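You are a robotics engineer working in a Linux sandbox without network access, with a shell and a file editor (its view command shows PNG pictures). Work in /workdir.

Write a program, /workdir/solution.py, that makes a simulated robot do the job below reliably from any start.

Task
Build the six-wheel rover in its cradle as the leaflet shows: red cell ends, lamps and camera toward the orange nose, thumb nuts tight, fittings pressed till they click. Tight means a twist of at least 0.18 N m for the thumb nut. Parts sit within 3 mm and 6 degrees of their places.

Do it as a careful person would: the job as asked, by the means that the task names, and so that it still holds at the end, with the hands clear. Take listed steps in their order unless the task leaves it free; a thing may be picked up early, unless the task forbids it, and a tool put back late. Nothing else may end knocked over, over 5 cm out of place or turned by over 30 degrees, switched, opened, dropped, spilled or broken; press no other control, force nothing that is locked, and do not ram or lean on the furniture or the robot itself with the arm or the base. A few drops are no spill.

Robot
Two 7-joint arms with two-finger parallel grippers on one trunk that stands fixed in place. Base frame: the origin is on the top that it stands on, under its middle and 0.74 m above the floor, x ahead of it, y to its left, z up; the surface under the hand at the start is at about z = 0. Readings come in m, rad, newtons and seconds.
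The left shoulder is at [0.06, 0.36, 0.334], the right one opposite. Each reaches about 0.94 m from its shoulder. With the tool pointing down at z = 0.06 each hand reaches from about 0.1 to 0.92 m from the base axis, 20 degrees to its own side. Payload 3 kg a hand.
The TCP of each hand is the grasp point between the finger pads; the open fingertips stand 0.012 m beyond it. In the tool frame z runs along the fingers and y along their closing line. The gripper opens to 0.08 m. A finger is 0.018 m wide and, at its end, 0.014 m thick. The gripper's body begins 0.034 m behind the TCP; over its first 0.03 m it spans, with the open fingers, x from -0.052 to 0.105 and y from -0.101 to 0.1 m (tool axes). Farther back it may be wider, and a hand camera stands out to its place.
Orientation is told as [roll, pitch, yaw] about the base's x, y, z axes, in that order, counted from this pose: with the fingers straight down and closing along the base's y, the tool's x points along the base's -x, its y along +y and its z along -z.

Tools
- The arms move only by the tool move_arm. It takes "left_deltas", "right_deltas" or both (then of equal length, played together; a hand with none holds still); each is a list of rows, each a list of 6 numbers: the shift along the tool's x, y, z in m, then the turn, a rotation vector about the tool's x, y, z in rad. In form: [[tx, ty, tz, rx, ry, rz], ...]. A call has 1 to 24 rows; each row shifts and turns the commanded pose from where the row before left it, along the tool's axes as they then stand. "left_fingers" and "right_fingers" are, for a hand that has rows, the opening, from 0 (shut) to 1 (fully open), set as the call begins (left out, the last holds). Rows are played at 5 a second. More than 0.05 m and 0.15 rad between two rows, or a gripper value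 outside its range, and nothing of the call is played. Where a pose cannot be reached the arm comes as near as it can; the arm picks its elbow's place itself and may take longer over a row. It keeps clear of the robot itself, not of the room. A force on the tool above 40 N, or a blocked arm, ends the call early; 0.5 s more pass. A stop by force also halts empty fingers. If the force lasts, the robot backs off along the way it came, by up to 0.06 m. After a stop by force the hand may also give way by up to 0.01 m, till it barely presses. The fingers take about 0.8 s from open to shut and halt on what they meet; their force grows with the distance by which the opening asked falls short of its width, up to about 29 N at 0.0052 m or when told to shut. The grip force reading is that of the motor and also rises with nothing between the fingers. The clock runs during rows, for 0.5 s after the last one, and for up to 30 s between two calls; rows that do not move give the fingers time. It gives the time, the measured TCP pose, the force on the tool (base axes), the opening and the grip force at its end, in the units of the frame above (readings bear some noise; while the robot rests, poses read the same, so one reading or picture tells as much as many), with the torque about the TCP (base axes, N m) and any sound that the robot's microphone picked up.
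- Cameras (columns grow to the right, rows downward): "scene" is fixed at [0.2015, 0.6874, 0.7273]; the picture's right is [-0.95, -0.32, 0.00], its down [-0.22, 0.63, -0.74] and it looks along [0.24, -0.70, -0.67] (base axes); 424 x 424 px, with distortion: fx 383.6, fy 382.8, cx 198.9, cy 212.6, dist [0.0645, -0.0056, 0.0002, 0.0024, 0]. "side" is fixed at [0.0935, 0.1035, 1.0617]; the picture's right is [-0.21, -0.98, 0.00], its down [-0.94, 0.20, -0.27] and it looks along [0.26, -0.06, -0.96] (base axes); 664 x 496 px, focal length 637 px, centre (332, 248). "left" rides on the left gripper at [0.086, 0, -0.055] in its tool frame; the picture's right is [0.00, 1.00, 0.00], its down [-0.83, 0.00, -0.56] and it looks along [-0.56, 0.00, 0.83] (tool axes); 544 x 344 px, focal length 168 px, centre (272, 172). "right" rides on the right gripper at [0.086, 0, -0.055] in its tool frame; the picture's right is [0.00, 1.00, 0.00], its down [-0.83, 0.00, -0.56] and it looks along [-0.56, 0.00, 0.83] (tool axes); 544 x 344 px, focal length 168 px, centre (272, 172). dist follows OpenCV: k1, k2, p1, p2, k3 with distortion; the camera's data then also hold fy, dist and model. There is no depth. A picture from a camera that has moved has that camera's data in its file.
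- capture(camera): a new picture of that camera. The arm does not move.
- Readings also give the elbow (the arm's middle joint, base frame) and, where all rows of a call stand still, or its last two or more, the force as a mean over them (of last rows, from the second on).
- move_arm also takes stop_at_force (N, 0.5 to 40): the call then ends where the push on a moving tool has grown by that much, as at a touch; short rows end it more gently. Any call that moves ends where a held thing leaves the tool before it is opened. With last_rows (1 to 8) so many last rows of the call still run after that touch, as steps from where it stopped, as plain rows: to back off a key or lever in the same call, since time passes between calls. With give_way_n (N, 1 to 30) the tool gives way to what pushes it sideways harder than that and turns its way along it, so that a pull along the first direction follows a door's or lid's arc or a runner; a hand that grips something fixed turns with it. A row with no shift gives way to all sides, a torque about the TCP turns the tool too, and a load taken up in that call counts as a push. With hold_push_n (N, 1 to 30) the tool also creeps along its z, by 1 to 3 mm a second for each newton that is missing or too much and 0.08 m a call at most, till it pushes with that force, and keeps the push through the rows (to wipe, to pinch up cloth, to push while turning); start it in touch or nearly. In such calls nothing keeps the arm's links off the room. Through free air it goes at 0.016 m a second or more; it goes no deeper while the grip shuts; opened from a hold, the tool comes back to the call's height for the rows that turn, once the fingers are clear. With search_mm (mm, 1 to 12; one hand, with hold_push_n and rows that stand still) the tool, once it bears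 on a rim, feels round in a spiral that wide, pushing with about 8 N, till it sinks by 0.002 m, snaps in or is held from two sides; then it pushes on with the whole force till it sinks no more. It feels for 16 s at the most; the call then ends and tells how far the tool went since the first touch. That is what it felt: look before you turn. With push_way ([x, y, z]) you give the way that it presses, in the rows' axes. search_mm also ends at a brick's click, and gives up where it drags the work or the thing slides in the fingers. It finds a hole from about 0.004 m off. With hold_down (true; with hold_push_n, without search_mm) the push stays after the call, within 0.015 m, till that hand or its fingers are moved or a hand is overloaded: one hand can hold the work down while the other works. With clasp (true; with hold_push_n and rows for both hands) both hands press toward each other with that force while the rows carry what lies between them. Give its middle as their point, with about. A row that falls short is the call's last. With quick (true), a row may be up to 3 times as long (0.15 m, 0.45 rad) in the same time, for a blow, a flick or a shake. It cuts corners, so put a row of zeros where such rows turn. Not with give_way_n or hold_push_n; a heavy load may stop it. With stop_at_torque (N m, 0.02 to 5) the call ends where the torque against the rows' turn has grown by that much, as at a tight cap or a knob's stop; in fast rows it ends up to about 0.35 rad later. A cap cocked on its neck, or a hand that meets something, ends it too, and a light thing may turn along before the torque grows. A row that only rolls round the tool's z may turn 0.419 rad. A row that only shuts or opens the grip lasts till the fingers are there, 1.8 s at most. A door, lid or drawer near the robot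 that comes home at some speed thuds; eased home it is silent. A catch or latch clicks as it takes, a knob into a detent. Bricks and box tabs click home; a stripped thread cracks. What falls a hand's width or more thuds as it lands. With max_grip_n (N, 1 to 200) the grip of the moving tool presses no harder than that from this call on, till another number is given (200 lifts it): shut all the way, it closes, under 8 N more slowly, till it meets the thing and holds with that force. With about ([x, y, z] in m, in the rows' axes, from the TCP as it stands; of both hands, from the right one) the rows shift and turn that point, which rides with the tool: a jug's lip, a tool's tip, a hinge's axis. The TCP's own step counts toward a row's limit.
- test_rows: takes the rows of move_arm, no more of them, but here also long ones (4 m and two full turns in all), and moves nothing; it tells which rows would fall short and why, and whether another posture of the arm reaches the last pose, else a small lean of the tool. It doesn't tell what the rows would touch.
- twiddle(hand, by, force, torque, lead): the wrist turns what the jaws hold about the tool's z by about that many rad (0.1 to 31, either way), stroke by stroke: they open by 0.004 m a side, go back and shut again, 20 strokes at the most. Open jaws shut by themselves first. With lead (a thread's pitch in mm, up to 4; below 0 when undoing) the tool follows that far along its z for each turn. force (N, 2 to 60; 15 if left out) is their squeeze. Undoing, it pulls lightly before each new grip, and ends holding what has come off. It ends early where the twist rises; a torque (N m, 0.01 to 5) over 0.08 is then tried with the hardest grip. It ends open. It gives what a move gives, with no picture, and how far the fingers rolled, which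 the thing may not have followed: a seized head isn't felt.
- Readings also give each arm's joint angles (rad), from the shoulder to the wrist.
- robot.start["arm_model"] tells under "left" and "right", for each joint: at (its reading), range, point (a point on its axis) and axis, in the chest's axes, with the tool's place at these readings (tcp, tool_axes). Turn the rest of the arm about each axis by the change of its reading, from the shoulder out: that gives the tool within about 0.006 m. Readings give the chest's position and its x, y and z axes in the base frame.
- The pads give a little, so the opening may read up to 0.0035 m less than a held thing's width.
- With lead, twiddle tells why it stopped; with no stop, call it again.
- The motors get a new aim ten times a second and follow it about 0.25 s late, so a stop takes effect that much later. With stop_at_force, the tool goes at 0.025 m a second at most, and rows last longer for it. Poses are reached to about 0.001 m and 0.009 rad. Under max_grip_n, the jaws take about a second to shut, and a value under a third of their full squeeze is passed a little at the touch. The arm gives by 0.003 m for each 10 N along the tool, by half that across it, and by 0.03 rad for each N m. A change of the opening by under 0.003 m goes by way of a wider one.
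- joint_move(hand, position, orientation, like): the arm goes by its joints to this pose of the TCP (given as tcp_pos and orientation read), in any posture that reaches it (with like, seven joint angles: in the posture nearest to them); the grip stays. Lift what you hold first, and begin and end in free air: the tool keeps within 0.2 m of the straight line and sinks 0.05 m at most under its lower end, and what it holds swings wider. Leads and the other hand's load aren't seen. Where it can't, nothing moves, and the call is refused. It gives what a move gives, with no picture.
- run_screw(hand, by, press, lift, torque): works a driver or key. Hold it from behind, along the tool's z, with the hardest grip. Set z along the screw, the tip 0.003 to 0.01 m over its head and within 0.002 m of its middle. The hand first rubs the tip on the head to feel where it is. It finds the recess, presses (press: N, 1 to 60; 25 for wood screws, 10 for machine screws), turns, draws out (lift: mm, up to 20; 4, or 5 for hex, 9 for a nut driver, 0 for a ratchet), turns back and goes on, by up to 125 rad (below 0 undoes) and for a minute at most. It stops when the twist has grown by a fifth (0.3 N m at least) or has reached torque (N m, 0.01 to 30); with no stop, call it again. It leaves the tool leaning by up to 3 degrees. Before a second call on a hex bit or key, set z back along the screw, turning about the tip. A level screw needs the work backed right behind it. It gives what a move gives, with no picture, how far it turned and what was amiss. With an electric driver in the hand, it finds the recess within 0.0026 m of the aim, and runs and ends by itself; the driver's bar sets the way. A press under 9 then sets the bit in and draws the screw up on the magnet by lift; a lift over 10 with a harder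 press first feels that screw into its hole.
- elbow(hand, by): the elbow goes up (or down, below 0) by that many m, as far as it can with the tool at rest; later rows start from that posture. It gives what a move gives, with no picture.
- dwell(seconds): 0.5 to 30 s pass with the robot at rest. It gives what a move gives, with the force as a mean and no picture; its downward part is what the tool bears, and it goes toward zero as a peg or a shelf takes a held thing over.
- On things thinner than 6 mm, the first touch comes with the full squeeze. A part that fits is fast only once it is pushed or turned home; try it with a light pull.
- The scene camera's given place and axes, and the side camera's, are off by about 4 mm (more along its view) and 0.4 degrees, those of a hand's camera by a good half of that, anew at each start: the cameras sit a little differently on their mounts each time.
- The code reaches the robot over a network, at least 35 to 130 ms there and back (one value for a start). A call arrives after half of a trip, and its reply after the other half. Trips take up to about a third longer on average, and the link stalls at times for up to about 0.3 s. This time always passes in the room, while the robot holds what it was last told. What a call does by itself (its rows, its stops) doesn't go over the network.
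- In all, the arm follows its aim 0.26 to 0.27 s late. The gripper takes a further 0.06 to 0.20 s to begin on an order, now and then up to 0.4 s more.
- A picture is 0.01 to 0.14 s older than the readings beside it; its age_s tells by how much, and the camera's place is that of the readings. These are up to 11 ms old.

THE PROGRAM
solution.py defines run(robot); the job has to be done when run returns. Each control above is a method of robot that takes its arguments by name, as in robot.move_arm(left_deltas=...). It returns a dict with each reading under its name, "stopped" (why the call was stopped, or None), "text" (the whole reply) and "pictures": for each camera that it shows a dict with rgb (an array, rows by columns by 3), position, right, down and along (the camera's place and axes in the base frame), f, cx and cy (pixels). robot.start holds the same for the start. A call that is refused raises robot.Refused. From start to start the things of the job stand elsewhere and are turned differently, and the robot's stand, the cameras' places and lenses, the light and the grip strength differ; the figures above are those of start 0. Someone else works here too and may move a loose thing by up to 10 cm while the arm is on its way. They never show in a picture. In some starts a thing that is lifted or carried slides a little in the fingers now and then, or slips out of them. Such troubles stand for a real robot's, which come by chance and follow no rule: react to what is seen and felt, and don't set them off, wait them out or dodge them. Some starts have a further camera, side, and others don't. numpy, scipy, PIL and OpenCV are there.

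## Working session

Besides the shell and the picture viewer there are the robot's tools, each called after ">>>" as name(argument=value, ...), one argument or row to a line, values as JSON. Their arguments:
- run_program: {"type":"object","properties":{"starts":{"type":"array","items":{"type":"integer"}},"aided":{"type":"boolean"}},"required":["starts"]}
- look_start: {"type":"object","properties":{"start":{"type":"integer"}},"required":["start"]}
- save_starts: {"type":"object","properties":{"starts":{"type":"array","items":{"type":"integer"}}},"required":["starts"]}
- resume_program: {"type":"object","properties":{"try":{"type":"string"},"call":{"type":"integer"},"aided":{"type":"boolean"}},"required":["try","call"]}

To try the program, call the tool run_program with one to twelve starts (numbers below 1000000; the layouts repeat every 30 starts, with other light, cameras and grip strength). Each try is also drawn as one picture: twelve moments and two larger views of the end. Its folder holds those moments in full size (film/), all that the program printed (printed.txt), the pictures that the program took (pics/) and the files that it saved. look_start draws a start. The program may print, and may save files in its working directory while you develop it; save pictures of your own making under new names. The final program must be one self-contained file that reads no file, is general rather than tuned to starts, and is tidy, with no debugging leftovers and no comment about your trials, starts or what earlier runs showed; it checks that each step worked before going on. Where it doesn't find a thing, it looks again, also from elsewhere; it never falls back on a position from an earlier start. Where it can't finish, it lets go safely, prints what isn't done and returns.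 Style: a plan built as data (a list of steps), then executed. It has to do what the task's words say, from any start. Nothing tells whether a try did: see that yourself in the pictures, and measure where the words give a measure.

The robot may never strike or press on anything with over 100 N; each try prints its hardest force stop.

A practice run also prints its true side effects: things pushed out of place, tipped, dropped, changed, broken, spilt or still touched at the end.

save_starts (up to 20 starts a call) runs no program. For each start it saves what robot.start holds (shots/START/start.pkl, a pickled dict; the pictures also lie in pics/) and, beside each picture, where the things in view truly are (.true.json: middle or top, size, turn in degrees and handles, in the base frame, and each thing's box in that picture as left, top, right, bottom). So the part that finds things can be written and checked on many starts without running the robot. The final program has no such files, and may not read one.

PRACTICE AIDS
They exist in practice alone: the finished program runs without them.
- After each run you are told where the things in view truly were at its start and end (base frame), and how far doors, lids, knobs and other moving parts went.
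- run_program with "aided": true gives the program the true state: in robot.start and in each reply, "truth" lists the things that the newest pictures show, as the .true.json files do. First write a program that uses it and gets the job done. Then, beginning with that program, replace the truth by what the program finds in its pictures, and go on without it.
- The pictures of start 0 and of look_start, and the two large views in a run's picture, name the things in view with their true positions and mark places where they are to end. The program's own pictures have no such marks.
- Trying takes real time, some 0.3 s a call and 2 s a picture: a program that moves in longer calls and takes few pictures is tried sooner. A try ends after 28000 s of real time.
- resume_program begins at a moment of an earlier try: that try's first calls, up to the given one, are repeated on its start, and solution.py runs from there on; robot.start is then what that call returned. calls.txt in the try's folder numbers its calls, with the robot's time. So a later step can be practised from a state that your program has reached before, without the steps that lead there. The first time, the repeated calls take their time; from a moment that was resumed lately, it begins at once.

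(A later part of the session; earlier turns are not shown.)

View /workdir/v/s0_side.png

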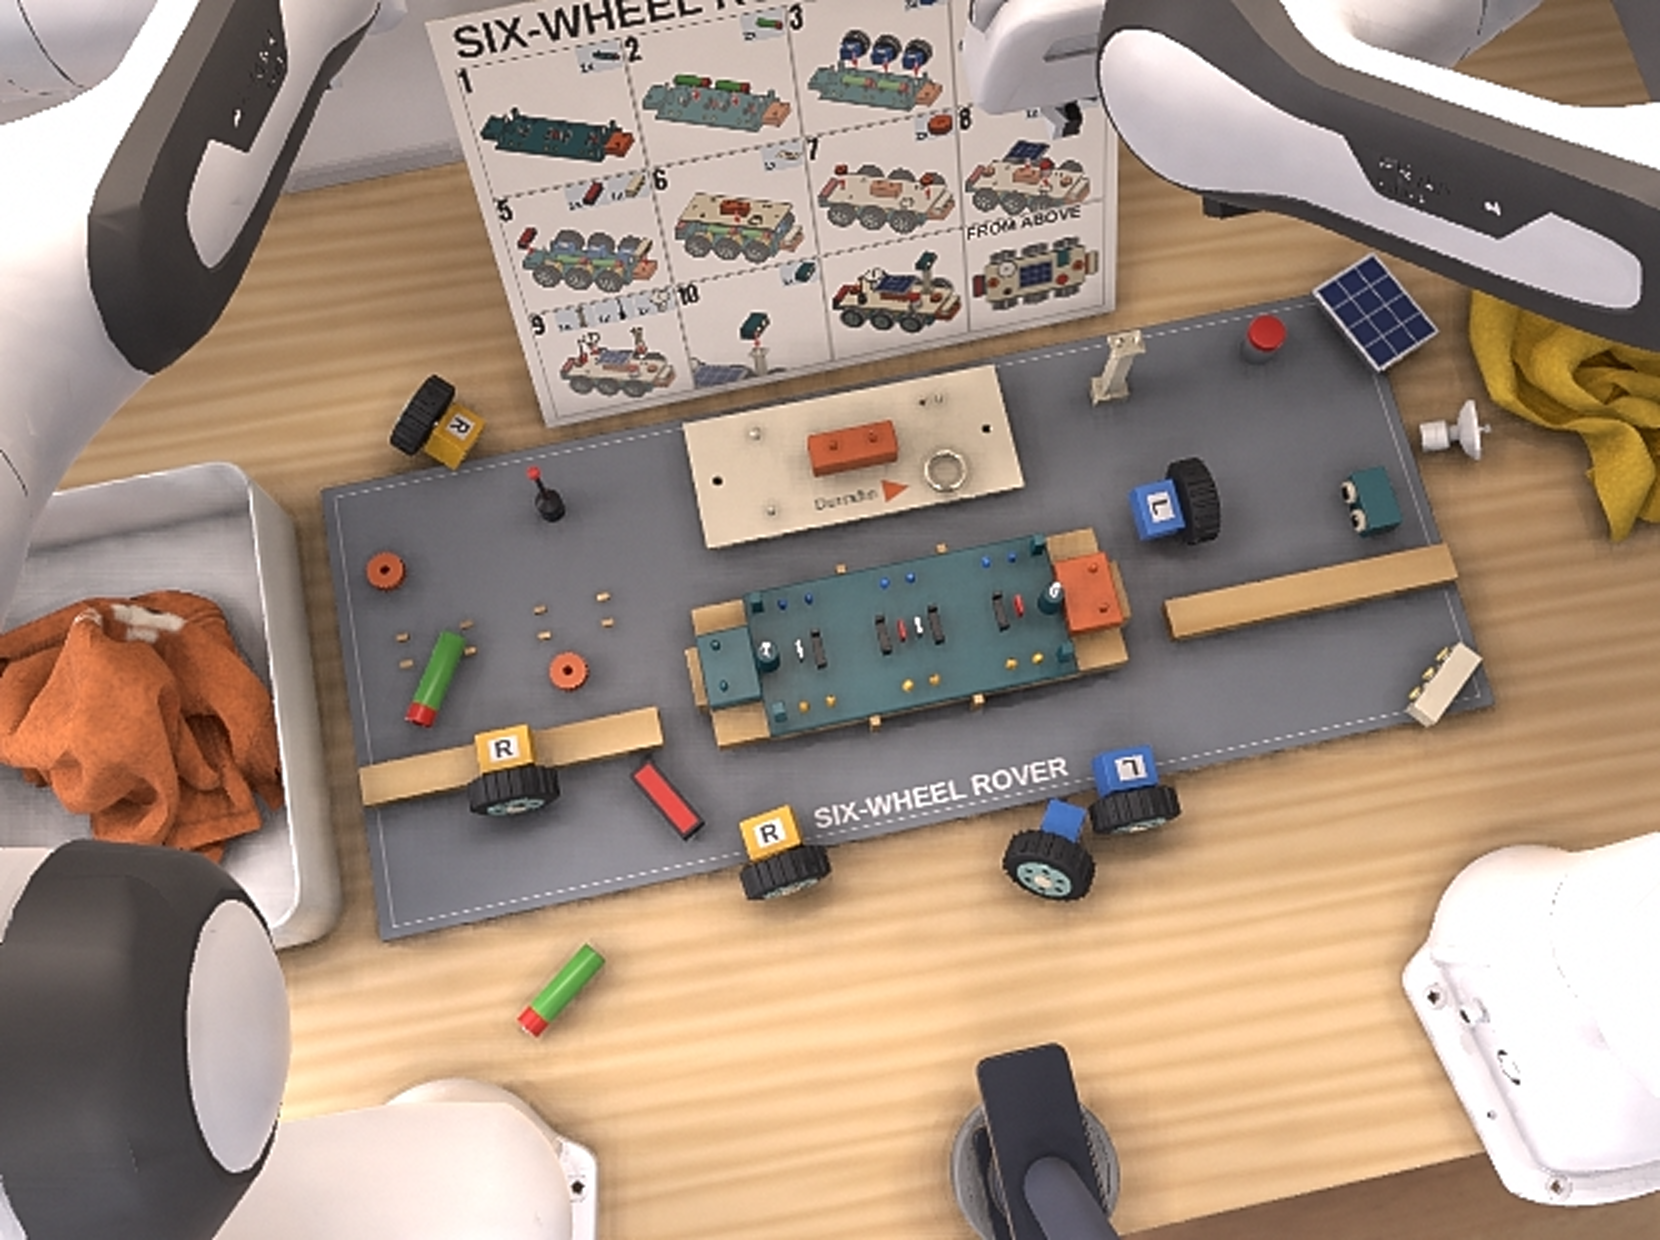

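```bash
cd /workdir; cat > tools/list.py <<'E'
import json,glob,collections
allt=collections.defaultdict(list)
for s in range(30):
    seen={}
    for c in ['side','scene','left','right']:
        for t in json.load(open(f'shots/{s}/pics/000_{c}.true.json'))['things']:
            seen[(t['name'],tuple(t['centre']))]=t
    for t in seen.values(): allt[t['name']].append((s,t))
for n,l in allt.items():
    print('==',n,len(l),set(tuple(t['size']) for s,t in l), set(k for s,t in l for k in t))
    print(' '.join(f"{s}:({t['centre'][0]*1000:.0f},{t['centre'][1]*1000:.0f},{t['centre'][2]*1000:.0f},y{t['yaw']:.0f},t{t['tilt']})" for s,t in l))
E
python3 tools/list.py
```

```text
== rover deck 30 {(0.224, 0.094, 0.035)} {'foot_top_z', 'tilt', 'name', 'centre', 'size', 'yaw', 'box'}
0:(487,9,36,y-90,t0) 1:(495,50,36,y-90,t0) 2:(495,50,36,y-90,t0) 3:(495,-50,36,y-90,t0) 4:(495,50,36,y-90,t0) 5:(495,-50,36,y-90,t0) 6:(495,-50,36,y-90,t0) 7:(495,-50,36,y-90,t0) 8:(495,50,36,y-90,t0) 9:(495,50,36,y-90,t0) 10:(495,0,36,y-90,t0) 11:(482,14,36,y-85,t0) 12:(495,-50,36,y-90,t0) 13:(495,-50,36,y-90,t0) 14:(495,100,36,y-90,t0) 15:(495,50,36,y-90,t0) 16:(495,-50,36,y-90,t0) 17:(495,100,36,y-90,t0) 18:(495,50,36,y-90,t0) 19:(495,0,36,y-90,t0) 20:(445,100,36,y-90,t0) 21:(495,50,36,y-90,t0) 22:(495,-50,36,y-90,t0) 23:(495,0,36,y-90,t0) 24:(495,50,36,y-90,t0) 25:(495,-50,36,y-90,t0) 26:(495,50,36,y-90,t0) 27:(432,-110,36,y82,t0) 28:(479,28,36,y92,t0) 29:(445,-100,36,y-90,t0)
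== sample canister 30 {(0.025, 0.025, 0.033)} {'foot_top_z', 'tilt', 'name', 'centre', 'size', 'yaw', 'box'}
0:(509,-293,27,y164,t0) 1:(536,-186,27,y-176,t0) 2:(451,-136,27,y-37,t0) 3:(259,-139,27,y-148,t0) 4:(267,-42,27,y157,t0) 5:(230,-89,27,y-48,t0) 6:(442,-263,27,y11,t0) 7:(397,-226,27,y-169,t0) 8:(380,-227,27,y97,t0) 9:(561,-259,17,y176,t0) 10:(399,-396,17,y-99,t0) 11:(364,-159,27,y-131,t0) 12:(375,-328,27,y84,t0) 13:(544,-289,27,y99,t0) 14:(427,-318,17,y102,t0) 15:(574,-229,17,y-39,t0) 16:(462,-315,27,y-146,t0) 17:(358,-87,27,y-33,t0) 18:(576,-239,17,y67,t0) 19:(386,-200,27,y-87,t0) 20:(136,37,12,y101,t89) 21:(296,-360,17,y-26,t0) 22:(198,-190,12,y89,t89) 23:(568,-241,17,y23,t0) 24:(263,-246,27,y38,t0) 25:(537,-456,17,y177,t0) 26:(584,-319,17,y117,t0) 27:(411,-355,27,y73,t0) 28:(387,-368,17,y-147,t0) 29:(210,-230,27,y6,t0)
== green cell 60 {(0.065, 0.018, 0.018)} {'foot_top_z', 'tilt', 'name', 'centre', 'size', 'yaw', 'box'}
0:(388,318,19,y149,t9) 0:(170,270,9,y127,t9) 1:(270,219,19,y-23,t9) 1:(357,234,19,y-121,t9) 2:(364,378,19,y-90,t9) 2:(231,414,19,y-7,t9) 3:(216,52,17,y13,t15) 3:(468,108,19,y48,t0) 4:(235,391,19,y-125,t9) 4:(451,394,19,y-50,t9) 5:(376,270,19,y-10,t9) 5:(205,216,9,y-77,t63) 6:(372,139,19,y-82,t9) 6:(459,227,19,y-72,t9) 7:(487,268,19,y-127,t9) 7:(583,290,9,y-81,t0) 8:(456,210,19,y-107,t9) 8:(556,317,16,y15,t24) 9:(269,154,19,y34,t9) 9:(198,394,14,y22,t60) 10:(463,359,19,y26,t0) 10:(468,279,19,y55,t0) 11:(509,178,19,y23,t0) 11:(588,371,9,y144,t0) 12:(535,311,19,y172,t9) 12:(337,108,19,y7,t43) 13:(369,149,19,y74,t9) 13:(508,111,19,y-45,t9) 14:(365,419,19,y-52,t143) 14:(380,312,19,y-63,t133) 15:(571,376,14,y22,t91) 15:(447,364,19,y97,t9) 16:(484,281,19,y-163,t0) 16:(577,247,9,y-131,t0) 17:(236,268,19,y-61,t9) 17:(482,275,19,y-161,t9) 18:(595,312,9,y-156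,t0) 18:(415,270,19,y-90,t1) 19:(443,329,19,y-122,t0) 19:(518,338,19,y80,t0) 20:(539,338,9,y-8,t0) 20:(121,229,9,y-90,t59) 21:(612,288,9,y46,t92) 21:(458,423,19,y9,t9) 22:(229,98,19,y-76,t9) 22:(404,111,19,y113,t9) 23:(449,326,19,y-117,t0) 23:(415,59,19,y101,t0) 24:(207,257,15,y166,t32) 24:(599,452,9,y-29,t13) 25:(229,318,19,y16,t9) 25:(246,126,19,y-130,t9) 26:(415,291,19,y-90,t9) 26:(256,327,19,y66,t9) 27:(424,275,19,y-9,t9) 27:(413,141,19,y120,t153) 28:(296,253,19,y-101,t0) 28:(407,197,19,y129,t0) 29:(416,198,19,y2,t9) 29:(206,-77,19,y-17,t9)
== yellow wheel unit 90 {(0.058, 0.049, 0.058)} {'foot_top_z', 'tilt', 'name', 'centre', 'size', 'yaw', 'box'}
0:(566,287,26,y148,t33) 0:(313,275,39,y-90,t0) 0:(226,115,29,y-84,t9) 1:(247,123,39,y-177,t9) 1:(516,212,39,y-98,t9) 1:(244,377,39,y-101,t9) 2:(214,297,29,y-114,t9) 2:(234,149,39,y161,t9) 2:(655,371,23,y-150,t150) 3:(377,158,39,y13,t0) 3:(518,305,39,y17,t0) 3:(604,227,23,y-90,t30) 4:(358,326,39,y64,t0) 4:(250,32,39,y85,t9) 4:(241,310,39,y94,t9) 5:(204,39,30,y-115,t45) 5:(239,299,39,y-10,t9) 5:(488,301,39,y-106,t9) 6:(313,153,39,y-90,t0) 6:(569,281,26,y57,t33) 6:(232,254,39,y52,t9) 7:(236,266,39,y45,t9) 7:(396,267,39,y90,t9) 7:(238,121,39,y-39,t9) 8:(187,301,25,y76,t90) 8:(370,323,39,y79,t9) 8:(230,394,39,y61,t9) 9:(314,253,39,y-90,t0) 9:(222,271,39,y80,t9) 9:(314,397,39,y-90,t0) 10:(229,260,27,y-89,t13) 10:(173,181,25,y-141,t90) 10:(570,353,23,y74,t30) 11:(313,253,39,y-90,t0) 11:(258,376,39,y-103,t0) 11:(233,276,39,y49,t0) 12:(173,226,23,y34,t30) 12:(231,14,39,y95,t9) 12:(351,265,39,y127,t0) 13:(270,130,39,y93,t9) 13:(365,287,39,y139,t9) 13:(177,259,23,y45,t30) 14:(273,318,39,y-121,t9) 14:(243,191,39,y47,t9) 14:(282,423,36,y-55,t33) 15:(230,294,39,y176,t9) 15:(222,401,27,y-99,t13) 15:(499,218,39,y78,t9) 16:(261,163,39,y46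,t0) 16:(187,23,23,y153,t30) 16:(389,249,39,y-79,t0) 17:(313,303,39,y-90,t0) 17:(168,443,23,y56,t30) 17:(497,376,39,y178,t9) 18:(220,177,29,y-115,t9) 18:(501,206,39,y173,t0) 18:(363,329,39,y80,t0) 19:(191,129,23,y29,t30) 19:(313,275,39,y-90,t0) 19:(111,143,29,y-133,t45) 20:(263,303,39,y-90,t0) 20:(188,313,39,y150,t0) 20:(170,424,39,y64,t0) 21:(313,253,39,y-90,t0) 21:(444,297,39,y82,t9) 21:(245,176,39,y8,t9) 22:(254,-59,39,y-11,t9) 22:(544,290,29,y83,t9) 22:(240,264,39,y93,t9) 23:(237,135,39,y-82,t0) 23:(292,220,39,y-63,t0) 23:(268,325,39,y148,t0) 24:(579,299,23,y-103,t31) 24:(272,386,39,y161,t9) 24:(419,393,39,y137,t9) 25:(609,210,25,y-92,t90) 25:(233,25,39,y20,t9) 25:(376,218,33,y145,t30) 26:(123,65,25,y-26,t90) 26:(578,359,26,y-130,t64) 26:(259,212,39,y2,t9) 27:(208,-92,33,y-90,t30) 27:(467,197,39,y-85,t9) 27:(321,241,39,y41,t9) 28:(197,230,23,y162,t30) 28:(251,85,39,y-62,t0) 28:(313,397,39,y-90,t0) 29:(189,226,39,y-110,t9) 29:(318,112,33,y56,t29) 29:(90,65,29,y-172,t117)
== blue wheel unit 90 {(0.058, 0.049, 0.058)} {'foot_top_z', 'tilt', 'name', 'centre', 'size', 'yaw', 'box'}
0:(192,-62,26,y-9,t82) 0:(399,-195,39,y-178,t9) 0:(218,-118,29,y89,t9) 1:(264,-260,39,y114,t9) 1:(420,-271,39,y84,t9) 1:(337,-297,39,y-90,t0) 2:(265,-198,39,y-101,t9) 2:(337,-225,39,y-90,t0) 2:(272,-294,39,y90,t9) 3:(402,-340,39,y-176,t0) 3:(229,-72,39,y-23,t0) 3:(362,-451,27,y-178,t13) 4:(407,-206,39,y179,t9) 4:(251,-233,39,y88,t9) 4:(566,-310,26,y-93,t20) 5:(255,-421,39,y-84,t9) 5:(226,-253,29,y94,t9) 5:(392,-305,39,y171,t9) 6:(243,-313,39,y-110,t9) 6:(590,-356,23,y-167,t30) 6:(351,-474,23,y-22,t30) 7:(407,-289,39,y114,t9) 7:(337,-325,39,y-90,t0) 7:(142,-235,23,y-138,t150) 8:(235,-177,39,y106,t9) 8:(176,-71,23,y-105,t150) 8:(238,-354,23,y-84,t29) 9:(461,-250,39,y86,t9) 9:(382,-165,39,y152,t9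) 9:(231,-171,39,y-122,t9) 10:(149,-38,23,y-40,t150) 10:(598,-254,23,y123,t30) 10:(486,-327,39,y-152,t0) 11:(259,-296,39,y148,t0) 11:(259,-142,39,y-150,t0) 11:(425,-300,39,y107,t0) 12:(383,-394,39,y154,t9) 12:(178,-111,23,y-107,t30) 12:(258,-273,39,y37,t9) 13:(337,-253,39,y-90,t0) 13:(184,-168,23,y-59,t30) 13:(405,-347,39,y99,t9) 14:(258,-102,39,y2,t9) 14:(179,26,26,y-155,t47) 14:(233,-182,39,y-36,t9) 15:(492,-190,39,y77,t9) 15:(249,-66,39,y-34,t9) 15:(417,-230,39,y-171,t9) 16:(249,-202,39,y-89,t0) 16:(252,-87,39,y13,t0) 16:(430,-461,23,y-53,t30) 17:(572,-280,24,y-56,t28) 17:(179,-101,23,y-114,t150) 17:(267,-199,39,y77,t9) 18:(223,-58,27,y64,t13) 18:(260,-204,39,y164,t0) 18:(432,-265,39,y2,t0) 19:(262,-179,39,y-1,t0) 19:(224,0,39,y-50,t0) 19:(245,-379,39,y-34,t0) 20:(231,-90,39,y-99,t0) 20:(443,-290,27,y-136,t13) 20:(317,-266,39,y-2,t0) 21:(250,28,39,y47,t9) 21:(243,-142,39,y-166,t9) 21:(414,-234,39,y50,t9) 22:(236,-350,39,y-67,t9) 22:(567,-362,24,y-81,t28) 22:(320,-460,23,y71,t30) 23:(337,-203,39,y-90,t0) 23:(250,-87,39,y-170,t0) 23:(258,-337,39,y-122,t0) 24:(420,-214,39,y-95,t9) 24:(175,-42,23,y-149,t30) 24:(353,-393,23,y-50,t150) 25:(191,-205,23,y-105,t30) 25:(224,-291,39,y-42,t9) 25:(382,-275,39,y15,t9) 26:(161,-105,25,y-79,t90) 26:(419,-144,39,y108,t9) 26:(487,-264,39,y12,t9) 27:(519,-398,25,y-66,t30) 27:(299,-522,23,y-60,t30) 27:(218,-455,39,y-87,t9) 28:(189,28,25,y-119,t90) 28:(370,-170,39,y-88,t0) 28:(293,-332,39,y41,t0) 29:(210,-410,39,y-112,t9) 29:(298,-448,39,y-119,t0) 29:(199,-159,39,y-148,t9)
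== headlamp bar 30 {(0.018, 0.056, 0.018)} {'foot_top_z', 'tilt', 'name', 'centre', 'size', 'yaw', 'box'}
0:(244,-345,19,y39,t0) 1:(248,-41,19,y0,t0) 2:(231,33,19,y-143,t0) 3:(491,-457,9,y-112,t0) 4:(563,-202,9,y174,t0) 5:(513,-326,19,y-71,t0) 6:(267,-106,19,y-6,t0) 7:(269,-348,19,y-85,t0) 8:(235,79,19,y-44,t0) 9:(269,48,19,y-122,t0) 10:(216,37,17,y-65,t16) 11:(252,-4,19,y-115,t0) 12:(425,20,19,y0,t0) 13:(213,-33,16,y65,t15) 14:(572,-270,14,y107,t11) 15:(230,-224,19,y-60,t0) 16:(227,-281,19,y25,t0) 17:(362,-262,19,y-24,t0) 18:(280,-369,9,y-81,t0) 19:(263,-278,19,y-153,t0) 20:(328,-187,19,y-177,t0) 21:(403,-159,19,y-86,t0) 22:(565,-447,9,y142,t0) 23:(258,-188,19,y13,t0) 24:(403,-107,19,y77,t0) 25:(294,-454,9,y83,t0) 26:(277,98,19,y-6,t0) 27:(211,-299,19,y158,t0) 28:(238,-219,19,y1,t0) 29:(161,-277,16,y-71,t14)
== rear bumper 30 {(0.018, 0.056, 0.016)} {'foot_top_z', 'tilt', 'name', 'centre', 'size', 'yaw', 'box'}
0:(276,180,18,y-60,t0) 1:(454,278,18,y-41,t0) 2:(447,207,18,y-36,t0) 3:(247,185,18,y102,t0) 4:(562,326,14,y132,t14) 5:(544,204,18,y-21,t0) 6:(465,103,18,y85,t0) 7:(268,-38,18,y164,t0) 8:(413,143,18,y-5,t0) 9:(583,371,8,y-147,t0) 10:(469,154,18,y-145,t0) 11:(418,214,18,y-3,t0) 12:(455,150,18,y12,t0) 13:(506,262,18,y-87,t0) 14:(416,157,18,y-1,t0) 15:(244,181,18,y14,t0) 16:(536,118,18,y-3,t0) 17:(373,404,18,y-151,t0) 18:(299,242,18,y172,t0) 19:(261,361,18,y-90,t0) 20:(159,117,14,y-46,t14) 21:(281,-60,18,y179,t0) 22:(377,274,18,y0,t0) 23:(495,165,18,y-90,t0) 24:(211,38,14,y-26,t18) 25:(236,249,18,y-162,t0) 26:(416,154,18,y-20,t0) 27:(184,59,18,y35,t0) 28:(226,392,18,y47,t0) 29:(526,218,8,y142,t0)
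== thumb nut 60 {(0.025, 0.025, 0.014)} {'foot_top_z', 'tilt', 'name', 'centre', 'size', 'yaw', 'box'}
0:(471,340,17,y-23,t0) 0:(375,229,17,y-10,t0) 1:(537,301,17,y114,t0) 1:(475,385,17,y-108,t0) 2:(477,355,17,y57,t0) 2:(426,361,17,y114,t0) 3:(248,272,17,y68,t0) 3:(362,313,17,y65,t0) 4:(453,275,17,y69,t0) 4:(553,398,12,y-29,t54) 5:(582,270,7,y-146,t0) 5:(580,324,7,y55,t0) 6:(564,190,7,y-167,t0) 6:(208,127,7,y-176,t0) 7:(401,132,17,y-3,t0) 7:(584,216,7,y-20,t0) 8:(394,406,17,y-87,t0) 8:(394,255,17,y-112,t0) 9:(474,391,17,y24,t0) 9:(428,318,17,y-69,t0) 10:(359,364,17,y70,t0) 10:(352,226,17,y-147,t0) 11:(464,372,17,y-13,t0) 11:(351,399,17,y-7,t0) 12:(272,219,17,y61,t0) 12:(262,94,17,y-23,t0) 13:(250,312,17,y-88,t0) 13:(448,250,17,y66,t0) 14:(461,424,17,y58,t0) 14:(424,315,17,y123,t0) 15:(495,385,17,y-90,t0) 15:(385,259,17,y-123,t0) 16:(487,237,17,y-173,t0) 16:(234,293,17,y-116,t0) 17:(269,193,17,y-171,t0) 17:(596,438,7,y150,t0) 18:(462,399,17,y56,t0) 18:(273,377,17,y7,t0) 19:(387,361,17,y159,t0) 19:(578,307,7,y-107,t0) 20:(446,272,17,y1,t0) 20:(446,439,17,y32,t0) 21:(215,290,9,y-169,t30) 21:(491,215,17,y-66,t0) 22:(590,227,7,y176,t0) 22:(542,205,17,y139,t0) 23:(381,168,17,y-135,t0) 23:(575,278,7,y-10,t0) 24:(510,213,17,y-51,t0) 24:(247,113,17,y-124,t0) 25:(464,239,17,y139,t0) 25:(554,301,9,y148,t27) 26:(406,419,17,y-171,t0) 26:(255,396,17,y164,t0) 27:(201,240,17,y-82,t0) 27:(202,182,17,y110,t0) 28:(433,303,17,y18,t0) 28:(523,325,17,y-1,t0) 29:(434,56,17,y-176,t0) 29:(430,272,17,y19,t0)
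== camera mast 30 {(0.024, 0.018, 0.09)} {'foot_top_z', 'tilt', 'name', 'centre', 'size', 'yaw', 'box'}
0:(500,-180,55,y-90,t0) 1:(500,-130,55,y-90,t0) 2:(500,-130,55,y-90,t0) 3:(500,-230,55,y-90,t0) 4:(500,-130,55,y-90,t0) 5:(500,-230,55,y-90,t0) 6:(500,-230,55,y-90,t0) 7:(500,-230,55,y-90,t0) 8:(500,-130,55,y-90,t0) 9:(500,-130,55,y-90,t0) 10:(500,-180,55,y-90,t0) 11:(500,-130,55,y-90,t0) 12:(500,-230,55,y-90,t0) 13:(500,-230,55,y-90,t0) 14:(500,-80,55,y-90,t0) 15:(500,-130,55,y-90,t0) 16:(500,-230,55,y-90,t0) 17:(500,-80,55,y-90,t0) 18:(500,-130,55,y-90,t0) 19:(500,-180,55,y-90,t0) 20:(450,-80,55,y-90,t0) 21:(500,-130,55,y-90,t0) 22:(500,-230,55,y-90,t0) 23:(500,-180,55,y-90,t0) 24:(500,-130,55,y-90,t0) 25:(500,-230,55,y-90,t0) 26:(500,-130,55,y-90,t0) 27:(450,-280,55,y-90,t0) 28:(500,-130,55,y-90,t0) 29:(450,-280,55,y-90,t0)
== rover camera 30 {(0.024, 0.042, 0.022)} {'foot_top_z', 'tilt', 'name', 'centre', 'size', 'yaw', 'box'}
0:(378,-336,21,y92,t0) 1:(513,-363,11,y156,t0) 2:(226,-59,21,y-97,t0) 3:(233,-291,21,y45,t0) 4:(267,-337,19,y120,t26) 5:(582,-348,11,y98,t0) 6:(435,-450,15,y-74,t25) 7:(552,-332,19,y87,t25) 8:(361,-297,21,y-20,t0) 9:(201,-99,12,y180,t90) 10:(567,-388,11,y53,t0) 11:(445,-204,21,y-157,t0) 12:(447,-333,21,y-173,t0) 13:(245,-244,21,y-154,t0) 14:(566,-182,11,y21,t0) 15:(279,-296,21,y-3,t0) 16:(294,-469,11,y-163,t0) 17:(432,-303,11,y61,t0) 18:(424,-351,11,y-72,t0) 19:(370,-352,21,y5,t0) 20:(213,-262,21,y30,t0) 21:(275,-243,21,y-119,t0) 22:(364,-442,18,y32,t18) 23:(417,-248,21,y-24,t0) 24:(408,-349,16,y-17,t14) 25:(419,-409,21,y142,t0) 26:(508,-358,11,y-167,t0) 27:(211,-198,21,y-86,t0) 28:(485,-362,11,y-176,t0) 29:(399,-281,21,y-91,t0)
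```

```bash
cd /workdir; cat > tools/ortho.py <<'E'
import pickle, numpy as np, cv2, sys
def proj(p,P):
    d=P-p['position']; z=d@p['along']; x=d@p['right']/z; y=d@p['down']/z
    if 'dist' in p:
        k1,k2,p1,p2,k3=p['dist']; r2=x*x+y*y; k=1+k1*r2+k2*r2**2+k3*r2**3
        x,y=x*k+2*p1*x*y+p2*(r2+2*x*x), y*k+p1*(r2+2*y*y)+2*p2*x*y
    return np.stack([p['cx']+p['f']*x, p['cy']+p.get('fy',p['f'])*y],-1)
def ortho(p,x0=0.05,x1=0.75,y0=-0.6,y1=0.6,res=0.0012,z=0.02):
    xs=np.arange(x1,x0,-res); ys=np.arange(y1,y0,-res)
    X,Y=np.meshgrid(xs,ys,indexing='ij')
    uv=proj(p,np.stack([X,Y,np.full_like(X,z)],-1)).astype(np.float32)
    return cv2.remap(p['rgb'],uv[...,0],uv[...,1],cv2.INTER_CUBIC)
if __name__=='__main__':
    for k in range(5):
        ims=[]
        for s in range(6*k,6*k+6):
            d=pickle.load(open(f'shots/{s}/start.pkl','rb'))
            c='side' if s not in (14,) else 'scene'
            im=ortho(d['pictures'][c]).copy()
            cv2.putText(im,str(s),(10,40),0,1.3,(255,0,255),3)
            ims.append(im)
        cv2.imwrite(f'v/lay{k}.png',np.vstack([np.hstack(ims[i:i+2]) for i in (0,2,4)])[:,:,::-1])
E
python3 tools/ortho.py
```

```text
(no output)
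```

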